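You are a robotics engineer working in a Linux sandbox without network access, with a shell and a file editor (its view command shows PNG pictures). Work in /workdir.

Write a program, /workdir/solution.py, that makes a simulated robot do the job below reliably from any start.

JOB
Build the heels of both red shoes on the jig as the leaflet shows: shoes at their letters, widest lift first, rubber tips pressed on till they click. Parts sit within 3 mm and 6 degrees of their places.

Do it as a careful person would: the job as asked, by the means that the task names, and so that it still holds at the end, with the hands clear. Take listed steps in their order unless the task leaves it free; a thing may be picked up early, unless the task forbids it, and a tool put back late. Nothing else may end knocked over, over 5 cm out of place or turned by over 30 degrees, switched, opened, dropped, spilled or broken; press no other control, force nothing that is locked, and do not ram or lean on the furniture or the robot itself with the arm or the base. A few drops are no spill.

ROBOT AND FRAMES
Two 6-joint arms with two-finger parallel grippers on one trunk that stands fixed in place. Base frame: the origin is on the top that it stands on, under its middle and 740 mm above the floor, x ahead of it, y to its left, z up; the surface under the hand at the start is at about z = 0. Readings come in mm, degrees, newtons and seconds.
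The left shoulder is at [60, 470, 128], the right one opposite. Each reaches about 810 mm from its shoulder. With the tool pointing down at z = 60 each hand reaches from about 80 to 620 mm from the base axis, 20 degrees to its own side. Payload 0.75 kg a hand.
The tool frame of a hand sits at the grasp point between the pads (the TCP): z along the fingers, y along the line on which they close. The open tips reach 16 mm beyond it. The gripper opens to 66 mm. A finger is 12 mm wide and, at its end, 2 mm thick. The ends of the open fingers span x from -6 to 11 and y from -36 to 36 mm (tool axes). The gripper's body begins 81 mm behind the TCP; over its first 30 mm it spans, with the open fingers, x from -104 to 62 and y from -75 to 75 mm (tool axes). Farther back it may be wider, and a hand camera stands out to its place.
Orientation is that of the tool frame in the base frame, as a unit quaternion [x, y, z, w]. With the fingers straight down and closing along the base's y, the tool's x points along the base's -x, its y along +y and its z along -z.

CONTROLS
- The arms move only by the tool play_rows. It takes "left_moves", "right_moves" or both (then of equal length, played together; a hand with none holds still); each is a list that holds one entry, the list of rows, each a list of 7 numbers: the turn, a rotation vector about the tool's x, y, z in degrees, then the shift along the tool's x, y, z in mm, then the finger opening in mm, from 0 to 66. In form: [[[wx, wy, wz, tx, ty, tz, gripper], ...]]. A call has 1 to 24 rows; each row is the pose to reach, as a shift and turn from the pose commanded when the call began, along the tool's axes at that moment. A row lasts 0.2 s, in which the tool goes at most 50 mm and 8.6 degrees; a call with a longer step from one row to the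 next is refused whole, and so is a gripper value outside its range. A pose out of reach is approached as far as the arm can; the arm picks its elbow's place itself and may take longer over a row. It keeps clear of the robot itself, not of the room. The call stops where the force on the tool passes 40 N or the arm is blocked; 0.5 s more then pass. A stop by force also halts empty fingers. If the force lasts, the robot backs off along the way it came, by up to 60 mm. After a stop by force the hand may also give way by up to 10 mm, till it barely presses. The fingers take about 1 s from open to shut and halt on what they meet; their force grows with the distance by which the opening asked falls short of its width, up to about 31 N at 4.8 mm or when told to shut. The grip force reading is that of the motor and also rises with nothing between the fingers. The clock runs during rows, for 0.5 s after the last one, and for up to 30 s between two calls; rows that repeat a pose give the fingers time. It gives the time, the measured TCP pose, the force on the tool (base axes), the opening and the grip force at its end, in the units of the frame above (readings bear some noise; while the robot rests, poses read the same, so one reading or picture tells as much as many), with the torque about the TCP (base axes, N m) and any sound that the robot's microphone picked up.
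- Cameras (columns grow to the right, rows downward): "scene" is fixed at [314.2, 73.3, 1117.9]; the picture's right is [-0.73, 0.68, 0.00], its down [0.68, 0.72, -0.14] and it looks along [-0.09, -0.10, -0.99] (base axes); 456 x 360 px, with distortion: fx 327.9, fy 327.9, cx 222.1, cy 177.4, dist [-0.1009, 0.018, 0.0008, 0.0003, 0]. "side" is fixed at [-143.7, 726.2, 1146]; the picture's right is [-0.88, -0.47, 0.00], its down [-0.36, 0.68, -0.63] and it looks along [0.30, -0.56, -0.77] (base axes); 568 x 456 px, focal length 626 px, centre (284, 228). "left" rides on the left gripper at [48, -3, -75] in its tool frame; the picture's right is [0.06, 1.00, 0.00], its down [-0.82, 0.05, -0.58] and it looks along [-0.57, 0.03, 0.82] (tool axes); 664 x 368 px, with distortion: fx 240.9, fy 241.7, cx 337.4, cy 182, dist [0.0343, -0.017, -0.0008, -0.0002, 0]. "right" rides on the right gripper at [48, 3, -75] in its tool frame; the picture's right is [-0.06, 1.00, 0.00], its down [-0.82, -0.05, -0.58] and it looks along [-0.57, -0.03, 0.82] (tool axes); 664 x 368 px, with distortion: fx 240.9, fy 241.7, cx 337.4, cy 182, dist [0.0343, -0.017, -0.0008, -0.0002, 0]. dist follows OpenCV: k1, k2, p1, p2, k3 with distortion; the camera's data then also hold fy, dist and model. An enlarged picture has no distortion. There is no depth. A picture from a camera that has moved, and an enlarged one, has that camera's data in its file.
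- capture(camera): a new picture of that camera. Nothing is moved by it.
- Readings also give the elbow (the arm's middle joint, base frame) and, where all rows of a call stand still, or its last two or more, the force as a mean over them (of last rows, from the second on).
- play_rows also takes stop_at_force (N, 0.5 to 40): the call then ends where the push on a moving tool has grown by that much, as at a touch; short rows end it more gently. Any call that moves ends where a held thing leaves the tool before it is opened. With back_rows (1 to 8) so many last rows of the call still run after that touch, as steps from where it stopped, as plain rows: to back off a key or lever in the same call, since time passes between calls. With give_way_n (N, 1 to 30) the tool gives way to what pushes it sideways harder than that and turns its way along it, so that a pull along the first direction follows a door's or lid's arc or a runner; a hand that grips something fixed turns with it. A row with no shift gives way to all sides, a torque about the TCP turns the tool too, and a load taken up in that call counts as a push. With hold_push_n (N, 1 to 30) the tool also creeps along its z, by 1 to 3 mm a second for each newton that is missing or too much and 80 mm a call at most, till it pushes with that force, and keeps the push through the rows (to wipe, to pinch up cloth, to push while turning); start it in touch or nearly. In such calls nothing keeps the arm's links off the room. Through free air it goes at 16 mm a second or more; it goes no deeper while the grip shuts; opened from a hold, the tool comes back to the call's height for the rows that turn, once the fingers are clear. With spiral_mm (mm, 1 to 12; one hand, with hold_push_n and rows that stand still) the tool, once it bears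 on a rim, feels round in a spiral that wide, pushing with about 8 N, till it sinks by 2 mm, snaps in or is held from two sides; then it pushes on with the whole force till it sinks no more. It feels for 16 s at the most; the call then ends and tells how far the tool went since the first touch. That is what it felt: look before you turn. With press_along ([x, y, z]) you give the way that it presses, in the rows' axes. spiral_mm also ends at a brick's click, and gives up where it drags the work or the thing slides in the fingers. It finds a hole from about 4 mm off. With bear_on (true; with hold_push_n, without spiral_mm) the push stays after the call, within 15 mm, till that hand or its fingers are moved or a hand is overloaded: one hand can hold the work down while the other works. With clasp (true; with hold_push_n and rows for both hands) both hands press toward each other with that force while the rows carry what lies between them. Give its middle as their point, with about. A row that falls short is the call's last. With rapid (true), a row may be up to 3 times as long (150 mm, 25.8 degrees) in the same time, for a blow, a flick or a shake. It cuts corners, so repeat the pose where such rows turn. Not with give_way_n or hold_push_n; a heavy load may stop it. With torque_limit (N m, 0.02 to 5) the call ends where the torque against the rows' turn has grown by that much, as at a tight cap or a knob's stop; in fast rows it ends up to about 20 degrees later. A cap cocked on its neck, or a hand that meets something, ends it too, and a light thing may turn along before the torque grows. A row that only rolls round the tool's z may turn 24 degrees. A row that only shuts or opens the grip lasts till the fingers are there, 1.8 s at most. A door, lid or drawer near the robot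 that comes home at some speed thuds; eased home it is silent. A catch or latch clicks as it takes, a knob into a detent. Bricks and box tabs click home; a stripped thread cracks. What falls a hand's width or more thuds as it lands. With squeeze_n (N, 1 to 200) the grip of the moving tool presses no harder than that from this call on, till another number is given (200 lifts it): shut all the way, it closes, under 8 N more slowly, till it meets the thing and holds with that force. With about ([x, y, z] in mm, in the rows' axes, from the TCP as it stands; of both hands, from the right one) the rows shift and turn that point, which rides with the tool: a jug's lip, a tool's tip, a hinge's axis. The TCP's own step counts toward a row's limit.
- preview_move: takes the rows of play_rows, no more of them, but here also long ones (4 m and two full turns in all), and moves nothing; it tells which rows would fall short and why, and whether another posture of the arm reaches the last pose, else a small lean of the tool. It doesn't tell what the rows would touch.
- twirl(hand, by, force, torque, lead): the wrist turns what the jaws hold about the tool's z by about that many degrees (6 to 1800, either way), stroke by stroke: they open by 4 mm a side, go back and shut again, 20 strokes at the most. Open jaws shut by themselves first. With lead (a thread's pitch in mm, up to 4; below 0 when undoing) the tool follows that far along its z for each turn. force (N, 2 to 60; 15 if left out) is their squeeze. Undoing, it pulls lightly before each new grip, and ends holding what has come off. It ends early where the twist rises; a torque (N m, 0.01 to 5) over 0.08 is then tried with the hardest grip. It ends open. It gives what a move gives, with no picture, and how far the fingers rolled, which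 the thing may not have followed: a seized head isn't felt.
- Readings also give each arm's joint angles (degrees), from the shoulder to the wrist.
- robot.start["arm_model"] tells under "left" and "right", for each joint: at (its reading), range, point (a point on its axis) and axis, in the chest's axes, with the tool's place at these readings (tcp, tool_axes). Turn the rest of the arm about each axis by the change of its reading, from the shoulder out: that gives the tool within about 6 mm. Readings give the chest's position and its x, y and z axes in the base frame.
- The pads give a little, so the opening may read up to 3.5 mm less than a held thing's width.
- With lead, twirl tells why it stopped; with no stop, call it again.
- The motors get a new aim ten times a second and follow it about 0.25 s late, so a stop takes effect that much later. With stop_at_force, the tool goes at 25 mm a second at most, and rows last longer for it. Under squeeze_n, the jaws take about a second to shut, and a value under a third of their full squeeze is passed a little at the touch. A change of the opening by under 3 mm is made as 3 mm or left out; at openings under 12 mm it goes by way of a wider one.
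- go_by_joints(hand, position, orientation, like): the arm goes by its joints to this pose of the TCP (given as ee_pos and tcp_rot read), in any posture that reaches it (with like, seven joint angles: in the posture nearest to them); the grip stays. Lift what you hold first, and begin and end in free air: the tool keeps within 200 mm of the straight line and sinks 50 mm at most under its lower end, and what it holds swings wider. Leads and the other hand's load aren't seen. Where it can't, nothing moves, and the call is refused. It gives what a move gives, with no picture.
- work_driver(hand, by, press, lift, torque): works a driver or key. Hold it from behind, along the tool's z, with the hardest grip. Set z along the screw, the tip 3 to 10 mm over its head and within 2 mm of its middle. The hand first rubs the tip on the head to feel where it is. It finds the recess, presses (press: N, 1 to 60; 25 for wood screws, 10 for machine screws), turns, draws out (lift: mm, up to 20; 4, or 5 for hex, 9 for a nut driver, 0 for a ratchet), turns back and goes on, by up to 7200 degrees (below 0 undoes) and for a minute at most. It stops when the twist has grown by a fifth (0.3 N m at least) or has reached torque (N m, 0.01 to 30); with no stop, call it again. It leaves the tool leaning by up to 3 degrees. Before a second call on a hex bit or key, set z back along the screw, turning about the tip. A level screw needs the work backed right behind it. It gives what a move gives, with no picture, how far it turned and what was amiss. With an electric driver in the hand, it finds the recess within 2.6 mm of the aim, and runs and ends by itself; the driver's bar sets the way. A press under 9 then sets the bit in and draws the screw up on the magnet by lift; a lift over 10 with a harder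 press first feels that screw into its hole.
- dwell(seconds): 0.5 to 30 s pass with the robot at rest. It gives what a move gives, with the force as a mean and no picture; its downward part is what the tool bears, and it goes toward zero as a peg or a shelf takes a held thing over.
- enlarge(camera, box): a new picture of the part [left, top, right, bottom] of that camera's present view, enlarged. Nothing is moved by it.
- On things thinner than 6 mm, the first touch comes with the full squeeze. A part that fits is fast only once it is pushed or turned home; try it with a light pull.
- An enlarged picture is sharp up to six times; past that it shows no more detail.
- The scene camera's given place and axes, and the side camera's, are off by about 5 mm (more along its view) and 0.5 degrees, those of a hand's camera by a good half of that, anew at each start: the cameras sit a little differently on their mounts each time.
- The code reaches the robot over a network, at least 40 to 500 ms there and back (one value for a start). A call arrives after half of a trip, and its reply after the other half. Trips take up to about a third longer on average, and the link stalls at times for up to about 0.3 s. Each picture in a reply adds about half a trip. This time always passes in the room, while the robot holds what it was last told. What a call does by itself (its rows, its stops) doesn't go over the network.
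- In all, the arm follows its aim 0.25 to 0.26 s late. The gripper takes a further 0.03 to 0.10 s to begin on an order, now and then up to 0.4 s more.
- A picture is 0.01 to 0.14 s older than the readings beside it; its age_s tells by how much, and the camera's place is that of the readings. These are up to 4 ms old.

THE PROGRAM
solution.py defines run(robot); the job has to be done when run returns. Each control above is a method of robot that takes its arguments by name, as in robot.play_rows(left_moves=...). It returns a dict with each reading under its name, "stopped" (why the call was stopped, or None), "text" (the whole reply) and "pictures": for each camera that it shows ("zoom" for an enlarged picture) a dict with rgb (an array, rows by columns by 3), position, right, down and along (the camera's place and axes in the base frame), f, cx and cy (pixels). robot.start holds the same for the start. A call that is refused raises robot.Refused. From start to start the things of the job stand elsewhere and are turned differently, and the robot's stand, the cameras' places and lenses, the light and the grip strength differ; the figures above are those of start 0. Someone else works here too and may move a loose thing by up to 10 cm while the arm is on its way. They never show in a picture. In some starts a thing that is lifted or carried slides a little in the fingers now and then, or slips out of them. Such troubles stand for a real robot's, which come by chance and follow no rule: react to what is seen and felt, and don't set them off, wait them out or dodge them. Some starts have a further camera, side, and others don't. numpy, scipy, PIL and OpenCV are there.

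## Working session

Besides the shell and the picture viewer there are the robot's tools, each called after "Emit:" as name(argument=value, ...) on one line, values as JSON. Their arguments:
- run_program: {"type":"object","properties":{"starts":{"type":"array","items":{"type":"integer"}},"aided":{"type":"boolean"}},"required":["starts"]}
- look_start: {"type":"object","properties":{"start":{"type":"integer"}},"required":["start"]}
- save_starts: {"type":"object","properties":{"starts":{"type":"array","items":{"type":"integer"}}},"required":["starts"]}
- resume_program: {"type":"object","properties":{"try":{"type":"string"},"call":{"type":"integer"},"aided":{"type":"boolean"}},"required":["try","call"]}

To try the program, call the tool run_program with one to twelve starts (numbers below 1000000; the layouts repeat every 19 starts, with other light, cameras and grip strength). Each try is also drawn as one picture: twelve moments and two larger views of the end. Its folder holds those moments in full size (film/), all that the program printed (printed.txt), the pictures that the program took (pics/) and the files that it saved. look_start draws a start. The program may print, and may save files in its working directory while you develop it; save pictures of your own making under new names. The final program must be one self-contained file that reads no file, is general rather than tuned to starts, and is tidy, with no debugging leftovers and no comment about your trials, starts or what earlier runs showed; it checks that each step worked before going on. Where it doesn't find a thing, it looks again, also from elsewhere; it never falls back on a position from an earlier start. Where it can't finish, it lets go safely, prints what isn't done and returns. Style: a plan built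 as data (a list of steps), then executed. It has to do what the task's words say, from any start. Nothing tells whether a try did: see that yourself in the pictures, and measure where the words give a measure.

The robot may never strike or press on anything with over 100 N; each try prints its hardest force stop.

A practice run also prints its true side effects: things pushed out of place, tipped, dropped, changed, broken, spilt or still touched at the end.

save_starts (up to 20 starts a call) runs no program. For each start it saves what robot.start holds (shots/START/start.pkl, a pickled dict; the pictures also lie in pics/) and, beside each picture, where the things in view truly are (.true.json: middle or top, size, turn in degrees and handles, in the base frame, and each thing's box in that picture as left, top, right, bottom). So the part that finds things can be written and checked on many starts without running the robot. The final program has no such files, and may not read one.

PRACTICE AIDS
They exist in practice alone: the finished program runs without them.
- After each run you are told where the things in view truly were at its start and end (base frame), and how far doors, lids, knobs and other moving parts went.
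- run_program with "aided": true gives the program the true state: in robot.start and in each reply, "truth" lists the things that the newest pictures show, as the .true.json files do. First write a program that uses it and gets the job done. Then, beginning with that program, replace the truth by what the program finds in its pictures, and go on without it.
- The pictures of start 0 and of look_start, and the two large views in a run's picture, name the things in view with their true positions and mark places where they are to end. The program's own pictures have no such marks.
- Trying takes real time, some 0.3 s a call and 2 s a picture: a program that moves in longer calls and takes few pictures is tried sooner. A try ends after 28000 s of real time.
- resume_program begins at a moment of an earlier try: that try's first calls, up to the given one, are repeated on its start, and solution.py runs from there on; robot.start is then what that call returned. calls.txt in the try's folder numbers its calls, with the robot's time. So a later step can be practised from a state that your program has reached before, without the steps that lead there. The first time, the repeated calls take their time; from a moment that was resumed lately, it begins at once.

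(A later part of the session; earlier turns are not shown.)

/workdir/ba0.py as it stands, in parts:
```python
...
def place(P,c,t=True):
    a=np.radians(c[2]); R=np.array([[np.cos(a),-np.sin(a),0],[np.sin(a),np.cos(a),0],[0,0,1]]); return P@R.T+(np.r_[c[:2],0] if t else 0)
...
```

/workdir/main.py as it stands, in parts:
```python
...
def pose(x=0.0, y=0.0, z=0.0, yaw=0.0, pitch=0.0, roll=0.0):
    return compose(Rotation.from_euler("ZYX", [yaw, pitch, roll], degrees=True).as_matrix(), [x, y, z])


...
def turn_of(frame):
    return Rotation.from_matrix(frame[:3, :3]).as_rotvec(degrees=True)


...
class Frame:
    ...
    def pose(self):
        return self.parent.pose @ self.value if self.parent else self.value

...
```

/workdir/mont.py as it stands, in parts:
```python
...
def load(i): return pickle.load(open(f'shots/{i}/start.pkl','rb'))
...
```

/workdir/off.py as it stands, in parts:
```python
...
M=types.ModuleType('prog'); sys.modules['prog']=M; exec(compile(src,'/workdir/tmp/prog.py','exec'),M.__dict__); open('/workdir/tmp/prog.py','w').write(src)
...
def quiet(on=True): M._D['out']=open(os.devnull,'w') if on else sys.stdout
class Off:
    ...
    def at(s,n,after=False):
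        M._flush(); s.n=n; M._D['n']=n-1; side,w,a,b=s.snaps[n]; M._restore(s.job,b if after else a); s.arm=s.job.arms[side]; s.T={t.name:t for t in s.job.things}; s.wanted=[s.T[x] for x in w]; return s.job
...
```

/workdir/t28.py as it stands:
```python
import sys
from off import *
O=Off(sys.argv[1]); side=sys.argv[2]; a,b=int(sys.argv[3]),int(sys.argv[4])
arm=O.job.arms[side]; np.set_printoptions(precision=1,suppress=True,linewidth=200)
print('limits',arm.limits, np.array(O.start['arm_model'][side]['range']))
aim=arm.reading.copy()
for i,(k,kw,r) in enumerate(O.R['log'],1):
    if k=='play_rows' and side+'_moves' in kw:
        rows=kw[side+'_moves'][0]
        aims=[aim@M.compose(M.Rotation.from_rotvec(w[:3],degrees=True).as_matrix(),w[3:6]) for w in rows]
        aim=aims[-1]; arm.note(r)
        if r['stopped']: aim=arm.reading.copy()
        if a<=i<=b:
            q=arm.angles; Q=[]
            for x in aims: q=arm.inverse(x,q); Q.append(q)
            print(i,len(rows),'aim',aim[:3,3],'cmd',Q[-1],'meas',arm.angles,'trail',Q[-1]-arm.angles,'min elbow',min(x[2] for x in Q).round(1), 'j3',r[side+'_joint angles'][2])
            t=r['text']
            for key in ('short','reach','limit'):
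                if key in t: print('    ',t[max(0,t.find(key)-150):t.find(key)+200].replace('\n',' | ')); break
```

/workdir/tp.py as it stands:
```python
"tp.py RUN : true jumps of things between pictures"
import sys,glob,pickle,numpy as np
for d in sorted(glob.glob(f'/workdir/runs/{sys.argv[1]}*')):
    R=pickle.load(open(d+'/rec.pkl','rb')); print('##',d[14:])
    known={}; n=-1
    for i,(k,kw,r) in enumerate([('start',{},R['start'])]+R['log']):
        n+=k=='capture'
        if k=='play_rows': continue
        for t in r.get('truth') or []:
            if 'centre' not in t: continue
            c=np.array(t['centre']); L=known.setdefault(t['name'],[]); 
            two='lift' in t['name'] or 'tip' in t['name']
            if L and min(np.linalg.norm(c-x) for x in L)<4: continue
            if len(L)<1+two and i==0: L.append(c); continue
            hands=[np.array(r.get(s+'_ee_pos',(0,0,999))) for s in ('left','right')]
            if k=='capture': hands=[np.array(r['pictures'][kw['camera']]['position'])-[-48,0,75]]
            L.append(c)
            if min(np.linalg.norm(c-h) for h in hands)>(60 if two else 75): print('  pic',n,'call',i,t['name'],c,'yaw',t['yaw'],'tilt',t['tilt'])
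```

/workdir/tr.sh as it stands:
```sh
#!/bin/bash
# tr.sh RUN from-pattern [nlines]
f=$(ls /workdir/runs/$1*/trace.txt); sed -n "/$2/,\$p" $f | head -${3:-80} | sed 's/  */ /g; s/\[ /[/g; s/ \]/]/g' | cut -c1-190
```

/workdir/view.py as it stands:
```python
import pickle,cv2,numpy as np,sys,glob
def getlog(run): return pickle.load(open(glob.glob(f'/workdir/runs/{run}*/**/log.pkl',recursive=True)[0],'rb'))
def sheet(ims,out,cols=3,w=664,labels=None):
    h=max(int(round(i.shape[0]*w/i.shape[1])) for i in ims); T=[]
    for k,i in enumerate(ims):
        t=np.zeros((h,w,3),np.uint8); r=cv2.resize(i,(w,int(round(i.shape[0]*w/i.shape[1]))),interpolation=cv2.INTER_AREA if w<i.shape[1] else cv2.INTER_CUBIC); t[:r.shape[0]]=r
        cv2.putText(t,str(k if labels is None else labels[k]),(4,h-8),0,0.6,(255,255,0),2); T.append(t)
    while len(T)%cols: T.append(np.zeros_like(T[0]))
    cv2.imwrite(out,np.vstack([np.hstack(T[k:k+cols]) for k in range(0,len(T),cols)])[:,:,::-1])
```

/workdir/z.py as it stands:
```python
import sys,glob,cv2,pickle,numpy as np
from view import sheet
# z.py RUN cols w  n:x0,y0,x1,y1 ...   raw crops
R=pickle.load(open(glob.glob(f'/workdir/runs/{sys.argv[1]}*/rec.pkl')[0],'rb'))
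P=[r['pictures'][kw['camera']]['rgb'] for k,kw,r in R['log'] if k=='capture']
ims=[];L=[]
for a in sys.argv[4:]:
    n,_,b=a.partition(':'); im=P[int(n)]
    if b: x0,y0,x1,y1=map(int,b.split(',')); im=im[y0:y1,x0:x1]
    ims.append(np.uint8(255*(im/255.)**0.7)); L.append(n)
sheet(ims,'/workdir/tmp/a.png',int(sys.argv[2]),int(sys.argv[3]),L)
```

```bash
cd /workdir && ./tr.sh 018_start14 'STEP put the cream lift on the left' 60 | cut -c1-170 | grep -v '^ play' | head -40; ./tr.sh 018_start14 'STEP find the things on the left' 90 | grep -E 'lift|tip' | cut -c1-150 | head -14
```

```text
STEP put the cream lift on the left shoe call 184
PIC 70 left call 186 tool [377. 331.7 224.2] ypr[-0.2 1.2 -0.2] cpu 54
 - left shoe n46 sup0.17 sur1 col0.17
 - left cream lift n80 sup0.41 sur0 col0.35
 - left cream lift n79 sup0.32 sur3 col0.39
 - left cream lift n78 sup0.36 sur5 col0.39
 - left cream lift n80 sup0.33 sur3 col0.41
 - left cream lift n79 sup0.48 sur1 col0.35
 - left cream lift n80 sup0.34 sur1 col0.44
 == hunt False
PIC 71 left call 188 tool [379.3 263.3 225.] ypr[-0.2 0.8 -0.1] cpu 57
 + left board n47 sup0.98 sur34 col0.23 in room [342.8 353.7 -0.4] ypr[1.4 -0. -0.2] sd [0.1 0.1 0.2 1.5 1.1 0.4]
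 - right shoe n26 sup0.46 sur10 col0.12
 - left cream lift n82 sup0.37 sur0 col0.36
 - left cream lift n82 sup0.34 sur1 col0.43
 - left cream lift n77 sup0.42 sur2 col0.40
 - left cream lift n80 sup0.34 sur1 col0.43
 - left cream lift n81 sup0.43 sur1 col0.39
 - left cream lift n79 sup0.38 sur1 col0.33
 == hunt False
PIC 72 left call 190 tool [380.9 399.3 222.4] ypr[-0.3 1.5 -0.3] cpu 60
 - jig n51 sup0.53 sur3 col0.12
 - left cream lift n79 sup0.33 sur2 col0.45
 - left cream lift n66 sup0.47 sur0 col0.39
 - left cream lift n78 sup0.40 sur2 col0.44
 - left cream lift n79 sup0.34 sur1 col0.37
 - left cream lift n79 sup0.23 sur0 col0.53
 - left cream lift n68 sup0.47 sur2 col0.38
 == hunt False
PIC 73 left call 192 tool [202.4 62. 224.4] ypr[-0. -0.2 0.9] cpu 63
 left cream lift no fit
 left cream lift no fit
 - left cream lift n34 sup0.29 sur1 col0.53
 - left cream lift n66 sup0.29 sur0 col0.54
 + left cream lift n67 sup0.85 sur0 col0.63 in room [245.4 27.6 121.2] ypr[0.1 0.3 0.3] sd [0.8 0.7 0.5 1.2 1.1 0.9]
 == hunt True
PIC 74 left call 194 tool [254.8 26.4 192.] ypr[0. -0.3 0.3] cpu 65
 + left shoe n79 sup0.70 sur1 col0.31 in jig [-83.7 52.4 111.9] ypr[-0.4 -0.1 -0.5] sd [0.1 0. 0. 0.1 0.1 0.1]
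 + left cream lift n68 sup0.87 sur1 col0.62 in room [246.4 27.1 120.1] ypr[0.3 -0.1 0.7] sd [0.6 0.6 0.3 1.1 1. 0.4]
PIC 75 left call 196 tool [257.6 28.1 153.5] ypr[0.1 -0. 0.5] cpu 66
 - left brown lift n83 sup0.35 sur4 col0.65
 - left brown lift n79 sup0.43 sur1 col0.63
 - left brown lift n80 sup0.49 sur7 col0.60
 - left brown lift n83 sup0.45 sur9 col0.67
 - left brown lift n80 sup0.50 sur14 col0.60
 + left brown lift n80 sup0.95 sur1 col0.59 in room [344.1 367.3 14.] ypr[2.3 -0. 0.5] sd [1. 0.9 0.9 2.5 2.9 1.3]
 - left cream lift n82 sup0.37 sur3 col0.42
 - left cream lift n79 sup0.39 sur3 col0.29
 - left cream lift n82 sup0.24 sur0 col0.54
 - left cream lift n63 sup0.30 sur0 col0.42
 - left cream lift n77 sup0.42 sur6 col0.28
 - left cream lift n80 sup0.19 sur0 col0.37
 - left orange lift n75 sup0.48 sur2 col0.67
 - left orange lift n55 sup0.31 sur0 col0.59
```

```bash
cd /workdir && sed -i "s/'yaw',t\['yaw'\],'tilt',t\['tilt'\]/'yaw',t.get('yaw'),'tilt',t.get('tilt')/; s/if 'centre' not in t: continue/if 'centre' not in t or 'dust' in t['name']: continue/" tp.py; python tp.py 018 | head -60; grep -n 'PIC' runs/018_start14/trace.txt | head -5; python z.py 018_start14 2 900 3 70
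```

```text
## 018_start10
  pic 16 call 48 right red shoe [330. -77.  89.] yaw 0.0 tilt 0
  pic 25 call 75 left red shoe [330.  28.  89.] yaw 0.0 tilt 0
  pic 35 call 100 brown heel lift [245. -76. 115.] yaw 0.0 tilt 0
  pic 43 call 121 brown heel lift [245.  27. 115.] yaw 0.0 tilt 0
  pic 53 call 148 cream heel lift [245. -77. 122.] yaw 0.0 tilt 0
  pic 61 call 169 cream heel lift [245.  27. 122.] yaw 0.0 tilt 0
  pic 80 call 225 orange heel lift [245.  27. 129.] yaw 0.0 tilt 0
## 018_start11
  pic 19 call 54 right red shoe [330.  23.  89.] yaw 0.0 tilt 0
  pic 29 call 85 left red shoe [330. 127.  89.] yaw 0.0 tilt 0
  pic 48 call 136 brown heel lift [245. 126. 115.] yaw 0.0 tilt 0
  pic 59 call 163 cream heel lift [245.  22. 122.] yaw 0.0 tilt 0
  pic 68 call 187 cream heel lift [244. 127. 122.] yaw 0.0 tilt 0
## 018_start12
  pic 17 call 51 right red shoe [330.  23.  89.] yaw 0.0 tilt 0
  pic 26 call 77 left red shoe [330. 128.  89.] yaw 0.0 tilt 0
  pic 48 call 134 brown heel lift [245. 127. 115.] yaw 0.0 tilt 0
  pic 56 call 156 cream heel lift [245.  23. 122.] yaw 0.0 tilt 0
  pic 64 call 179 cream heel lift [245. 127. 122.] yaw 1.0 tilt 0
  pic 72 call 200 orange heel lift [245.  23. 129.] yaw 0.0 tilt 0
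  pic 80 call 224 orange heel lift [245. 127. 129.] yaw 0.0 tilt 0
## 018_start13
  pic 16 call 46 right red shoe [330. -28.  89.] yaw 0.0 tilt 0
  pic 25 call 71 left red shoe [330.  78.  89.] yaw 1.0 tilt 1
  pic 35 call 98 brown heel lift [245. -27. 115.] yaw 0.0 tilt 0
  pic 44 call 122 brown heel lift [245.  77. 115.] yaw 1.0 tilt 0
  pic 52 call 143 cream heel lift [245. -27. 122.] yaw 0.0 tilt 0
  pic 61 call 166 cream heel lift [245.  77. 122.] yaw 0.0 tilt 0
  pic 70 call 189 orange heel lift [245. -28. 129.] yaw 0.0 tilt 0
  pic 79 call 213 orange heel lift [245.  77. 129.] yaw 1.0 tilt 0
## 018_start14
  pic 31 call 80 right red shoe [330.  23.  89.] yaw 0.0 tilt 0
  pic 41 call 111 left red shoe [330. 127.  89.] yaw 0.0 tilt 0
  pic 60 call 160 brown heel lift [245. 127. 115.] yaw 0.0 tilt 0
  pic 69 call 183 cream heel lift [245.  23. 122.] yaw 0.0 tilt 0
  pic 84 call 218 cream heel lift [245. 127. 122.] yaw 0.0 tilt 0
  pic 92 call 240 orange heel lift [245.  23. 122.] yaw -1.0 tilt 0
  pic 117 call 300 right red shoe [329.  18. 108.] yaw 0.0 tilt 10
  pic 118 call 302 right red shoe [317.  18. 110.] yaw -1.0 tilt 14
  pic 119 call 304 right red shoe [305.   0.  76.] yaw 2.0 tilt 27
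  pic 119 call 304 brown heel lift [216.   9.  86.] yaw 2.0 tilt 27
## 018_start15
  pic 16 call 48 right red shoe [330. -27.  89.] yaw 0.0 tilt 0
  pic 27 call 77 left red shoe [330.  78.  89.] yaw 0.0 tilt 0
  pic 35 call 101 brown heel lift [245. -27. 115.] yaw 1.0 tilt 0
  pic 45 call 128 brown heel lift [245.  77. 115.] yaw 1.0 tilt 0
  pic 53 call 149 cream heel lift [245. -27. 122.] yaw 1.0 tilt 0
  pic 62 call 174 cream heel lift [245.  77. 122.] yaw 0.0 tilt 0
  pic 72 call 199 orange heel lift [245. -28. 129.] yaw 1.0 tilt 0
  pic 80 call 220 orange heel lift [245.  77. 129.] yaw 0.0 tilt 0
## 018_start7
  pic 16 call 49 right red shoe [330.  22.  89.] yaw 0.0 tilt 0
  pic 27 call 76 left red shoe [330. 127.  89.] yaw 0.0 tilt 0
  pic 44 call 121 brown heel lift [244. 127. 115.] yaw 0.0 tilt 0
  pic 52 call 142 cream heel lift [244.  23. 122.] yaw 0.0 tilt 0
  pic 61 call 166 cream heel lift [244. 127. 122.] yaw -2.0 tilt 0
  pic 69 call 187 orange heel lift [245.  23. 129.] yaw 0.0 tilt 0
  pic 77 call 211 orange heel lift [244. 127. 129.] yaw 0.0 tilt 0
## 018_start9
8:PIC 0 left call 5 tool [236.3  52.  225.2] ypr[-0.2 -5.2  0.1] cpu 0
11:PIC 1 left call 7 tool [245.  278.1 235.4] ypr[-0.  -0.3 -0.3] cpu 2
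14:PIC 2 left call 9 tool [264.5 287.4 229.4] ypr[ 1.6 -0.6 -0.6] cpu 3
17:PIC 3 left call 11 tool [268.  404.9 191.3] ypr[ 1.6  0.  -0.8] cpu 5
55:PIC 4 right call 15 tool [235.4 -52.8 225.3] ypr[ 0.1 -5.2 -0.1] cpu 13
```

View /workdir/tmp/a.png

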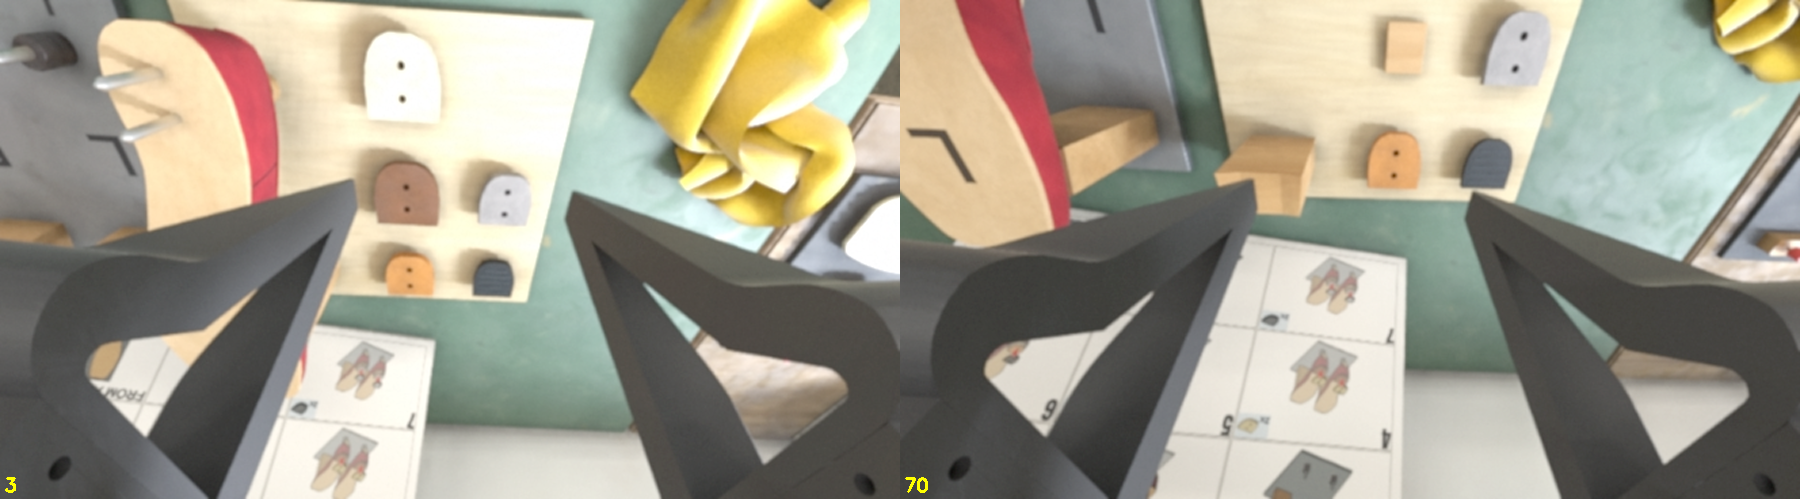

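```bash
cd /workdir && ./tr.sh 018_start11 'STEP put the orange lift on the right' 78 | cut -c1-165 | tail -62 | grep -v '^PIC' | sed 's/ sd \[.*//' | head -48; python t28.py 018_start11 right 200 220 | cut -c1-160
```

```text
 play right 25 t378 [254.8 25.3 176.6] ypr[1.1 0.6 -2.3] trail [-1.7 2.1 1.8] F [-3.8 -7.3 -1.5] w 46.2 
 + right orange lift n65 sup0.94 sur14 col0.69 WIDE5 in hand [-11. -0.3 -17.5] ypr[-0. 1.1 6.2]
 + right shoe n88 sup0.98 sur2 col0.31 in jig [-83.5 -52.2 112.] ypr[0.1 -0.1 -0.2]
 play right 10 t382 [258.2 24.4 165.6] ypr[0.5 -1. -6.4] trail [-1.7 0.5 -1.] F [-2.5 -3.5 0.1] w 46.2 
 + right orange lift n64 sup0.95 sur1 col0.70 in hand [-11. -0.3 -17.5] ypr[-0.1 1. 6.4]
 + right shoe n94 sup1.00 sur5 col0.35 in jig [-83.5 -52.2 111.9] ypr[0.1 -0.1 -0.2]
 play right 10 t385 [256.8 23.8 163.4] ypr[0.7 -1. -7.1] trail [-2.3 0.2 -3.3] F [-2.8 -3.1 0.2] w 46.2 
 + right orange lift n64 sup0.98 sur1 col0.70 in hand [-11.1 -0.3 -17.4] ypr[-0.3 1.1 6.6]
 - jig n33 sup0.33 sur11 col0.05
 - right board n62 sup0.19 sur6 col0.32
 - right shoe n94 sup0.18 sur3 col0.38
 + right shoe n104 sup1.00 sur1 col0.35 WIDE5 in jig [-85.7 -53.3 116.3] ypr[-0.4 -0.5 1.3]
 play right 11 t389 [259.2 27.7 168.8] ypr[0.8 -2.1 -5.3] trail [0.6 4.5 -5.7] F [1. 4.4 0.4] w 46.2 
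 + right orange lift n64 sup0.92 sur0 col0.70 in hand [-11.1 -0.3 -17.4] ypr[-0.4 1.1 6.6]
 - right shoe n89 sup0.12 sur1 col0.22
 + right shoe n92 sup0.99 sur1 col0.35 WIDE5 in jig [-83.2 -51.5 112.1] ypr[0.1 -0.1 -0.2]
 play right 7 t392 [256.8 20. 150.5] ypr[0.4 -0.8 -6.8] trail [0.5 0.9 -6.7] F [-1.5 -5.3 -5.] w 46.2 
 == advance -1.7 miss [-1.5 -5.7 -1.7]
 + right orange lift n64 sup0.86 sur0 col0.71 in hand [-11.1 -0.3 -17.5] ypr[-0.3 0.9 6.6]
 - right shoe n95 sup0.48 sur29 col0.42
 play right 7 t395 [257.1 17.9 180.1] ypr[0. -1.1 -5.8] trail [0.3 1.8 -0.9] F [-1. -1.2 -0.7] w 46.2 
SETBACK the right orange lift did not go on call 210
STEP put the orange lift on the right shoe call 210
 + right orange lift n64 sup0.94 sur0 col0.69 in hand [-11.2 -0.3 -17.5] ypr[-0.4 0.9 6.6]
 + right shoe n88 sup0.75 sur39 col0.32 in jig [-83.2 -51.9 111.6] ypr[-0. -0.1 -0.3]
 play right 10 t399 [255.9 23.7 181.] ypr[0.6 -1.6 -4.4] trail [-1.9 1.4 -11.5] F [-0.9 -3.3 -2.9] w 46.2 
 + right orange lift n64 sup0.97 sur0 col0.70 in hand [-11.1 -0.3 -17.5] ypr[-0.3 0.9 6.6]
 - jig n28 sup0.29 sur2 col0.04
 - right board n65 sup0.38 sur0 col0.34
 - right shoe n97 sup0.81 sur69 col0.30
 + right shoe n93 sup0.94 sur0 col0.29 WIDE5 in jig [-81.6 -48.5 113.] ypr[-1. -0.9 -1.]
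 play right 10 t403 [259.3 25.3 174.5] ypr[-0.3 -2.7 -5.3] trail [-1. 0.3 -0.9] F [-1.6 -5.2 -0.6] w 46.2 
 + right orange lift n64 sup0.95 sur0 col0.69 in hand [-11.2 -0.2 -17.5] ypr[-0.4 1. 6.7]
 - jig n15 sup0.20 sur1 col0.02
 - right board n64 sup0.41 sur10 col0.32
 - right shoe n93 sup0.38 sur9 col0.35
 + right shoe n99 sup0.95 sur1 col0.35 WIDE5 in jig [-81.2 -47.3 118.] ypr[-1. -0.9 -0.]
 - left shoe n38 sup0.24 sur2 col0.02
 play right 10 t406 [260. 29.2 174.1] ypr[-0.6 -2.7 -4.3] trail [-0.5 0.8 -0.2] F [-0.9 -3.1 -0.3] w 46.2 
 + right orange lift n64 sup0.97 sur0 col0.70 in hand [-11.2 -0.2 -17.4] ypr[-0.3 1.1 6.7]
 - jig n17 sup0.06 sur0 col0.02
 - right board n64 sup0.42 sur9 col0.24
 - right shoe n93 sup0.35 sur5 col0.35
 + right shoe n103 sup0.94 sur1 col0.34 WIDE5 in jig [-81.5 -47.1 122.8] ypr[-1. -1.1 1.6]
 - left shoe n26 sup0.27 sur1 col-0.10
 play right 10 t409 [256.8 32.9 195.8] ypr[-0.6 -3.4 -0.7] trail [-2.9 5.1 16.1] F [-0.2 -1.8 -0.1] w 46.2 
 + right orange lift n64 sup0.92 sur0 col0.70 in hand [-11.2 -0.2 -17.4] ypr[-0.2 1.1 6.8]
 - jig n21 sup0.00 sur0 col0.01
limits [[-173. -102.    9. -173. -103. -173.]
 [ 173.   68.  176.  173.  124.  173.]] [[-175.  175.]
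 [-104.   70.]
 [   0.    0.]
 [   2.  178.]
 [-175.  175.]
 [-105.  126.]
 [-175.  175.]]
200 1 aim [261.6  19.6 170.7] cmd [ 69.1  46.2  29.1  -4.3 110.   68.7] meas [ 69.6  47.   27.2  -4.8 110.9  68.8] trail [-0.4 -0.8  1.9  0.6 -0.9 -0.1] min elb
202 10 aim [264.8  20.1 165.4] cmd [ 69.8  55.4  12.6  -7.7 120.   68.3] meas [ 70.1  54.4  14.8  -8.  118.9  68.6] trail [-0.3  1.  -2.2  0.4  1.1 -0.3] min el
204 10 aim [264.8  19.6 165.8] cmd [ 69.9  54.9  13.5  -8.  119.6  68. ] meas [ 70.3  55.1  14.   -8.5 119.6  68.1] trail [-0.4 -0.2 -0.4  0.4 -0.  -0.1] min el
206 11 aim [264.1  19.3 173.7] cmd [ 70.   49.8  21.9  -7.7 114.7  69. ] meas [ 70.4  54.2  14.5  -8.8 117.9  68.1] trail [-0.4 -4.4  7.4  1.  -3.2  0.9] min el
208 7 aim [263.2  15.8 156.6] cmd [ 69.9  47.7  29.3  -7.4 111.   69.1] meas [ 70.1  48.1  29.9  -7.9 110.4  69. ] trail [-0.2 -0.4 -0.6  0.6  0.6  0.1] min elb
210 7 aim [261.8  12.8 179.7] cmd [ 69.8  48.5  23.1  -7.1 115.8  69.3] meas [ 70.   50.4  19.8  -7.8 117.3  69.1] trail [-0.2 -1.8  3.3  0.7 -1.6  0.2] min elb
212 10 aim [262.7  16.4 184.6] cmd [ 69.9  50.8  17.5  -7.5 118.   68.7] meas [ 70.3  50.7  20.4  -7.9 116.4  68.8] trail [-0.4  0.2 -2.8  0.4  1.5 -0.2] min el
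214 10 aim [264.7  19.1 167.9] cmd [ 70.2  54.8  13.3  -8.9 119.8  69.2] meas [ 70.5  53.8  15.6  -9.4 118.6  69.2] trail [-0.3  1.  -2.3  0.5  1.2 -0. ] min el
216 10 aim [264.8  22.5 166.5] cmd [ 70.2  54.8  13.5  -8.5 118.8  69.3] meas [ 70.4  55.4  12.5  -9.  119.2  69.5] trail [-0.3 -0.5  1.   0.6 -0.4 -0.2] min el
218 10 aim [264.3  22.2 171.1] cmd [ 70.2  54.9  12.3  -8.3 119.4  69.1] meas [ 70.7  53.1  12.5  -8.4 117.9  70. ] trail [-0.5  1.8 -0.1  0.1  1.6 -0.9] min el
     -8.3, 117.9, 70.0] | right_elbow: [151.0, -210.0, 260.9] | right hand out of reach, approached as far as the arm can: row 3 (row 3: the arm is stretched; s
220 10 aim [254.5  15.9 153.9] cmd [ 70.   55.2  11.2  -8.2 119.8  69.5] meas [ 70.9  57.5  11.3  -8.4 123.1  69.8] trail [-0.9 -2.2 -0.1  0.2 -3.3 -0.3] min el
```

```bash
cd /workdir && ./tr.sh 018_start14 'STEP set the right' 100 | cut -c1-165 | tail -86 | grep -v '^PIC' | sed 's/ sd \[.*//' | head -60; python t28.py 018_start14 right 35 42 | cut -c1-140 | tail -6
```

```text
 play right 12 t73 [319.6 -84.6 171.6] ypr[-0.3 -11.9 -0.4] trail [-2. -1.3 -16.3] F [-0.1 1.4 -5.3] w 51.3 
 + right shoe n76 sup0.95 sur0 col0.43 in hand [-57.3 -3.5 10.6] ypr[0.3 12.1 0.5]
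 play right 20 t78 [259.4 -29.1 168.6] ypr[-0.1 -11.8 -1.2] trail [-3.1 0.7 1.7] F [0.5 1.3 -0.6] w 51.3 
 + right shoe n75 sup0.92 sur0 col0.43 in hand [-57.3 -3.5 10.8] ypr[0.2 12.3 0.6]
 + jig n47 sup0.98 sur0 col0.10 in room [330.5 80.8 -0.] ypr[0.2 -0. 0.1]
 play right 20 t83 [306.9 31.2 157.9] ypr[-0.1 -12.2 -0.8] trail [-1.6 0.6 0.5] F [0.6 0.8 -1.2] w 51.3 
 + right shoe n75 sup0.96 sur1 col0.43 in hand [-57.3 -3.5 11.1] ypr[0.2 12.5 0.5]
 play right 11 t86 [304.2 31.6 141.2] ypr[0.1 -12.3 -0.6] trail [-2.3 0.3 -2.7] F [1.5 2.9 -0.6] w 51.3 
 + right shoe n75 sup0.95 sur0 col0.44 in hand [-57.2 -3.4 11.2] ypr[0.2 12.7 0.5]
 play right 6 t89 [312.3 30.3 130.3] ypr[-0.4 -13.3 -0.5] trail [5.1 -1.3 -1.8] F [3.2 6.8 3.7] w 51.3 
 play right 3 t90 [312.8 30.2 129.8] ypr[-0.4 -13.3 -0.5] trail [5.6 -1.4 -1.1] F [4.1 7.7 4.9] w 51.3 
 == advance 0.4 miss [7.9 -1.7 0.4]
 - right shoe n77 sup0.16 sur7 col0.22
 + right shoe n77 sup0.92 sur4 col0.44 WIDE5 in hand [-53.9 -3.6 19.2] ypr[0.2 21.1 2.3]
 play right 7 t93 [312.4 30.5 153.8] ypr[0. -13.3 -0.5] trail [-3.3 -0.9 -4.6] F [-3.9 -10.7 -6.3] w 51.3 
SETBACK the right shoe did not go on call 42
STEP set the right shoe on the jig call 42
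 + right shoe n77 sup0.91 sur0 col0.43 in hand [-53.9 -3.6 19.2] ypr[0.1 21.1 2.3]
 play right 22 t98 [257.3 -27.9 174.4] ypr[0.9 -21. -2.3] trail [-3.8 0.3 -1.4] F [0.1 -2.6 -2.2] w 50.8 
 - right shoe n76 sup0.17 sur4 col0.20
 + right shoe n66 sup0.86 sur2 col0.37 WIDE5 in hand [-51.1 -2.7 24.9] ypr[-0.8 26.5 0.9]
 + jig n37 sup0.97 sur0 col0.09 in room [330.5 80.8 -0.1] ypr[0.2 -0. 0.]
 play right 20 t104 [303.5 31.7 158.] ypr[1.4 -26.6 -1.5] trail [-4.2 0.4 -1.7] F [-0.8 -3.4 -2.6] w 50.8 
 + right shoe n66 sup0.80 sur0 col0.34 in hand [-51. -2.7 25.] ypr[-0.8 26.5 0.9]
 play right 10 t108 [303.7 32.3 143.] ypr[1.6 -26.4 -1.] trail [-3.8 0.6 -1.8] F [0.2 1.1 -1.6] w 50.8 
 + right shoe n66 sup0.86 sur0 col0.35 in hand [-50.9 -2.7 25.] ypr[-0.8 26.6 0.9]
 play right 6 t110 [309.2 31.6 132.5] ypr[0.5 -27.1 -0.8] trail [2. 0. 2.7] F [2.1 2.8 1.1] w 50.8 
 play right 3 t111 [309. 30.5 129.5] ypr[0.7 -26.9 -1.2] trail [1.9 -1.1 1.7] F [0.8 0.5 1.2] w 50.8 
 == advance 1.4 miss [5.8 -1.6 1.4]
 - right shoe n70 sup0.31 sur11 col0.14
 + right shoe n28 sup0.96 sur2 col0.36 WIDE5 in hand [-47.5 -2.6 30.8] ypr[-1.1 32.5 0.6]
 play right 7 t114 [310.3 30.8 150.] ypr[0.7 -27. -1.5] trail [-3.2 -1.1 -7.1] F [-2.7 -8.8 -5.] w 50.8 
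SETBACK the right shoe did not go on call 53
STEP set the right shoe on the jig call 53
 + right shoe n27 sup1.00 sur0 col0.29 in hand [-47.3 -2.6 30.9] ypr[-1.1 32.6 0.6]
 play right 21 t119 [258.2 -27.5 173.7] ypr[1.4 -32.6 -1.] trail [-3.6 0.5 0.9] F [0.4 0.8 -1.1] w 50.8 
 + right shoe n27 sup1.00 sur1 col0.34 in hand [-47.2 -2.7 31.1] ypr[-1. 32.9 0.8]
 + jig n42 sup0.90 sur0 col0.04 in room [330.5 80.8 -0.1] ypr[0.2 -0. 0.]
 play right 20 t124 [303.7 32.1 154.9] ypr[1.9 -32.8 -1.7] trail [-3.4 1. -1.2] F [-1.1 -1.4 -1.7] w 50.8 
 + right shoe n27 sup0.89 sur0 col0.20 in hand [-47.2 -2.6 31.4] ypr[-1. 33.1 0.9]
 play right 10 t127 [303.1 32.2 142.9] ypr[2. -33.2 -1.8] trail [-3.4 1.1 -0.5] F [0.3 0.9 -0.8] w 50.8 
 + right shoe n26 sup0.88 sur0 col0.20 in hand [-47.1 -2.6 31.5] ypr[-1. 33.2 0.9]
 play right 7 t130 [306.6 30.5 129.5] ypr[1.8 -33.4 -1.8] trail [0.1 -0.5 1.5] F [0. -0.5 -0.3] w 50.8 
 play right 3 t131 [307.1 30.4 129.] ypr[1.8 -33.6 -1.8] trail [0.6 -0.6 3.] F [1.1 -0.5 1.6] w 50.8 
 == advance 1.7 miss [3.9 -1.6 1.7]
 - right shoe n30 sup0.50 sur4 col0.17
 + right shoe n28 sup0.86 sur1 col0.16 WIDE5 in hand [-44.2 -2.6 34.5] ypr[-1. 37.1 0.8]
 play right 7 t134 [308.7 29.9 145.] ypr[2.3 -33.7 -2.7] trail [-2.5 -1.3 -11.] F [-2.1 -6.1 -5.4] w 50.8 
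SETBACK the right shoe did not go on call 64
STEP set the right shoe on the jig call 64
 + right shoe n25 sup0.92 sur1 col0.18 in hand [-44.4 -2.6 35.] ypr[-1.2 37.3 0.7]
 play right 21 t139 [257.5 -28.7 171.4] ypr[1.9 -37.3 -1.3] trail [-3.7 0.2 0.1] F [-0.8 0.6 -0.8] w 50.8 
 + right shoe n25 sup1.00 sur0 col0.13 in hand [-44.4 -2.5 35.3] ypr[-1.3 37.4 0.6]
 play right 20 t144 [303.5 32.6 155.8] ypr[2.1 -37.3 -1.8] trail [-3.9 1.4 -0.4] F [0.5 1.1 0.2] w 50.8 
 + right shoe n25 sup0.92 sur0 col0.14 in hand [-44.4 -2.5 35.5] ypr[-1.3 37.6 0.6]
 play right 10 t147 [303.7 31.8 140.8] ypr[2.2 -37.7 -1.8] trail [-3.5 1.1 -1.3] F [0.2 -0.4 -2.3] w 50.8 
 + right shoe n25 sup0.88 sur0 col0.14 in hand [-44.3 -2.6 35.7] ypr[-1.2 37.8 0.6]
 play right 6 t149 [305.4 30.5 127.5] ypr[2.2 -37.9 -2.1] trail [-1.6 -0.4 -0.1] F [0. 0.1 -0.2] w 50.8 
 == advance 0.8 miss [2. -1.6 0.8]
 + right shoe n27 sup0.85 sur15 col0.15 in hand [-43. -2.5 36.9] ypr[-1.3 39.3 0.6]
 [-175.  175.]]
35 20 aim [304.2  35.6 159. ] cmd [ 68.5  41.6  40.6 -12.2  92.2  69.9] meas [ 68.7  41.8  40.3 -12.3  92.5  69.7] trail [-0.2 -0.1  0.3  0.
37 11 aim [302.1  36.2 145.5] cmd [ 68.8  40.5  45.4 -12.3  88.3  70.7] meas [ 69.   40.6  45.6 -12.3  88.3  70.5] trail [-0.2 -0.1 -0.3 -0.
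39 6 aim [302.8  36.6 133.8] cmd [ 68.8  40.2  48.2 -12.7  85.5  71.3] meas [ 68.5  40.5  47.9 -13.2  85.5  71. ] trail [ 0.4 -0.4  0.3  0.5
40 3 aim [302.8  36.6 132.6] cmd [ 68.8  40.2  48.5 -12.7  85.3  71.4] meas [ 68.4  40.6  48.  -13.2  85.4  71. ] trail [ 0.4 -0.4  0.5  0.5
42 7 aim [311.4  36.4 160.1] cmd [ 68.2  40.9  41.9 -13.3  90.   69.3] meas [ 68.5  41.1  42.4 -13.1  90.3  69.5] trail [-0.2 -0.2 -0.5 -0.1
```

```bash
cd /workdir && cat > t29.py <<'E'
"believed thimble offset from the spindle at each look with the shoe held low"
from off import *
quiet(); np.set_printoptions(precision=1,suppress=True,linewidth=200)
for d in sorted(sum((glob.glob(f'/workdir/runs/{r}*') for r in sys.argv[1:]),[])):
    O=Off(d[14:]); out={'left':[], 'right':[]}
    for n in O.snaps:
        j=O.at(n,True); a=O.arm
        if a.load and 'shoe' in a.load.name:
            rel=M.inv(j.jig.pose@a.load.place[1])@a.load.pose
            if rel[2,3]<38 and np.hypot(*rel[:2,3])<20:
                th=(rel@M.pose(10,0,-80))[:3,3]-[10,0,-80]; out[a.side].append('%s%s'%(th,'p%.0f'%M.turn_of(rel)[1]))
    for s in out: print(d[14:],s[0],*out[s][-8:])
E
python t29.py 016 017 018 | sed 's/  */ /g; s/\[ /[/g'
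```

```text
016_start3 l [0.7 -0.5 29.7]p-0 [1.1 0.2 16.7]p-0
016_start3 r [0.9 -0.3 31.6]p0 [-0.2 0.4 30.6]p0 [0.5 -1.2 18.1]p2 [0.3 -5.4 31. ]p3 [-0.7 0.4 32.2]p0 [0.3 -1.8 15.8]p0
016_start4 l [-1.2 0.4 30.5]p0 [1.4 1.4 15.9]p-0
016_start4 r [0.3 0.1 31.3]p0 [1.4 -0.7 16.1]p0
017_start0 l [0. -0.6 31.4]p-0 [0.8 -0.8 25.1]p5 [-0.7 -1.3 32.8]p-0 [-0.4 0.1 30.4]p0 [1.4 1.4 16.2]p-0
017_start0 r [-0.1 0.5 32.1]p0 [0.3 -1.2 16.1]p0
017_start1 l [-0.4 -0.5 32.6]p0 [0.5 0.7 16.6]p1
017_start1 r [-1.6 -2. 27. ]p2 [1.6 0.2 32.4]p-0 [-1.2 -1. 30.6]p0 [0.3 -0.1 31.6]p0 [1. -1.8 18.1]p0
017_start4 l [0.7 -0.5 32.2]p-0 [1.2 0.9 16.2]p-0
017_start4 r [0.7 -0.5 31.3]p0 [-0.9 0.4 31.4]p0 [0.9 -0.8 14.5]p0
017_start6 l [-0.6 -1.1 30.2]p-0 [-0.8 -0.3 29.9]p0 [1.1 1. 15.4]p0
017_start6 r [0.7 0. 28.7]p1 [0.6 -1.5 31.3]p0 [-0.2 -0.4 30.9]p0 [0.8 0.7 21.1]p-0 [0.6 -1.3 25.1]p1 [-0. 0.5 34. ]p-0 [0.7 -0.2 14.1]p0
017_start7 l [0.4 1.2 30.3]p0 [-0.4 -0.3 31.3]p-0 [0.4 1.1 15.2]p-0
017_start7 r [-0.9 -1.5 26.9]p2 [1.7 -1.1 31.5]p0 [-2.1 -0.1 30.8]p0 [-0.8 -0.2 30.5]p0 [1. -0.7 15.8]p-0
017_start8 l [-0.2 -1.9 31.6]p0 [0.1 -0. 30.8]p-0 [1.6 1.4 16.4]p-0
017_start8 r [1.3 1.7 33.5]p-0 [0.3 0. 31.4]p-0 [1.5 -1.2 16. ]p0
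018_start10 l [0. -0.5 32.7]p-0 [1.6 1.2 17. ]p1
018_start10 r [-0.2 -0.3 30.7]p0 [1.3 -0.5 15.3]p1
018_start11 l [0.7 0.1 31.2]p-0 [1. 1.2 15.9]p0
018_start11 r [-0.8 0.5 28.4]p0 [-0.6 0.4 36. ]p0 [0.4 -1.4 30. ]p0 [-1.1 -0.7 30.5]p0 [0.8 -0.6 16.1]p0
018_start12 l [-0.8 -0.1 31.4]p0 [0.5 2. 15.6]p1
018_start12 r [0.4 -1.8 32.9]p0 [-0.6 -0.6 28.6]p0 [0.9 -1.1 14.5]p2
018_start13 l [0.4 -0.2 31. ]p0 [0.6 0.4 15.6]p0
018_start13 r [0.2 -0.4 31.5]p0 [1.2 -0.5 16.5]p0
018_start14 l [1.3 0.9 30. ]p-0 [-0.5 -0.2 30.4]p-0 [0.9 1. 16.3]p0
018_start14 r [-1.1 0.2 28.1]p0 [-1.6 1.4 23.8]p8 [0.1 0.6 30.9]p0 [-1.7 -0.2 22.9]p6 [-0.2 0.4 32.1]p0 [-0.3 -1.5 21.3]p4 [0.2 0.1 30.3]p0 [0.2 -1.3 18.6]p1
018_start15 l [-1. 1.4 29.4]p-0 [-1.2 0.2 30.6]p-0 [-0.7 -0.1 30.5]p0 [0.5 0.1 15.7]p0
018_start15 r [0.7 -0.9 28.3]p-0 [1.2 -0.9 16.3]p0
018_start7 l [-0.2 -1.1 31.5]p-0 [-1.2 2. 29.3]p0 [0.5 -0.3 32.3]p-0 [0.6 1.1 16.2]p0
018_start7 r [-0.1 -0. 30.5]p0 [-0.1 -0.9 12.5]p0
018_start9 l [-1.4 0.9 32.6]p0 [-0.1 0.5 29. ]p0 [0.6 -0.6 16.9]p-0
018_start9 r [-0.3 0.8 32.2]p0 [-0.7 -2.4 30.2]p0 [1.6 0.5 30.3]p-0 [0.2 0.2 30.8]p0 [1.1 -0.8 16.2]p1
```

```bash
cd /workdir && ./tr.sh 018_start11 'STEP put the orange lift on the right' 17 | cut -c1-165 | tail -8 | grep -v '^PIC' | sed 's/ sd \[.*//' ; ./tr.sh 018_start12 'STEP put the brown lift on the right' 42 | cut -c1-165 | tail -28 | grep -v '^PIC' | sed 's/ sd \[.*//'; grep -c WIDE runs/018*/trace.txt; python z.py 018_start11 2 700 72:200,60,480,260 73:200,60,480,260
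```

```text
 == advance -0.2 miss [0.5 -0.5 -0.2]
 + right orange lift n73 sup0.92 sur1 col0.67 in room [267.9 -215.5 16.4] ypr[5.8 -0.3 0.3]
 play right 1 t369 [279.1 -214.8 32.3] ypr[6. 0.2 -0.7] trail [3.4 3.5 4.8] F [1.3 1.9 6.2] w 46.4 
 play right 8 t371 [278.6 -216.5 66.9] ypr[6.2 0.3 -0.8] trail [-2.4 -2.8 -5.7] F [-0.5 -0.1 -2.9] w 46.4 
 + right orange lift n60 sup1.00 sur2 col0.64 in hand [-10.7 -0.4 -16.4] ypr[-0.3 -0.8 1.]
 play right 25 t378 [254.8 25.3 176.6] ypr[1.1 0.6 -2.3] trail [-1.7 2.1 1.8] F [-3.8 -7.3 -1.5] w 46.2 
 + right brown lift n66 sup0.98 sur1 col0.36 in hand [-10.4 -0.2 -13.2] ypr[-0.3 -0.9 0.1]
 play right 28 t198 [262.2 19.9 172.2] ypr[0.1 0.4 -1.3] trail [-2.1 2. 1.6] F [1.4 3.2 2.5] w 53.2 
 + right brown lift n66 sup0.92 sur0 col0.54 in hand [-10.3 -0.2 -13.2] ypr[-0.3 -0.9 0.]
 + right shoe n90 sup0.93 sur2 col0.33 in jig [-83.3 -52.1 111.7] ypr[-0. -0.2 -0.2]
 play right 10 t202 [260.2 18. 160.1] ypr[0.1 0.8 -0.7] trail [-2.3 0.6 -0.8] F [-4.1 -9.3 -2.3] w 53.2 
 + right brown lift n66 sup0.91 sur0 col0.55 in hand [-10.3 -0.2 -13.1] ypr[-0.3 -0.8 -0.]
 + right shoe n90 sup0.97 sur1 col0.32 in jig [-83.3 -52.1 111.7] ypr[-0. -0.1 -0.1]
 play right 10 t206 [260.8 20. 164.4] ypr[0.1 0.9 0.4] trail [-1.8 1.1 1.1] F [-4. -6.7 -2.3] w 53.2 
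 + right brown lift n66 sup0.92 sur0 col0.55 in hand [-10.3 -0.2 -13.1] ypr[-0.4 -0.8 0.]
 + right shoe n89 sup0.99 sur0 col0.31 in jig [-83.4 -52.1 111.8] ypr[-0. -0.1 -0.1]
 play right 7 t209 [262.8 21.2 157.9] ypr[0. 0.2 1.2] trail [0.5 2.7 10.6] F [1.7 5.2 11.3] w 53.2 
 play right 3 t210 [262.8 21.3 158.] ypr[0.2 -0. 1.6] trail [0.5 2.8 12.6] F [0.6 1.3 13.8] w 53.2 
 == advance 10.3 miss [2.5 1.8 10.3]
 + right brown lift n66 sup0.88 sur1 col0.51 in hand [-10.3 -0.2 -13.] ypr[-0.4 -0.5 -0.1]
 play right 8 t213 [264.4 21.5 179.5] ypr[0.1 -0.5 2.1] trail [-0.9 0.3 -1.1] F [-5. -9.6 -5.] w 53.2 
SETBACK the right brown lift did not go on call 98
STEP put the brown lift on the right shoe call 98
 + right brown lift n66 sup0.91 sur0 col0.53 in hand [-10.3 -0.2 -13.] ypr[-0.3 -0.4 -0.1]
 play right 10 t217 [260.2 19.4 177.1] ypr[0.5 0.2 -0.1] trail [-2.1 0.6 -0.4] F [-4.3 -9.3 -3.] w 53.2 
 + right brown lift n66 sup0.92 sur0 col0.53 in hand [-10.3 -0.2 -13.] ypr[-0.3 -0.4 -0.1]
 + right shoe n89 sup0.99 sur1 col0.30 in jig [-83.4 -52. 111.9] ypr[-0.1 -0.1 -0.2]
 play right 10 t221 [260.1 20.7 166.] ypr[-0. 0.1 0.8] trail [-2.2 1.8 2.9] F [-0.6 0. 3.] w 53.2 
runs/018_start10/trace.txt:3
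runs/018_start11/trace.txt:7
runs/018_start12/trace.txt:3
runs/018_start13/trace.txt:0
runs/018_start14/trace.txt:18
runs/018_start15/trace.txt:2
runs/018_start7/trace.txt:3
runs/018_start9/trace.txt:9
```

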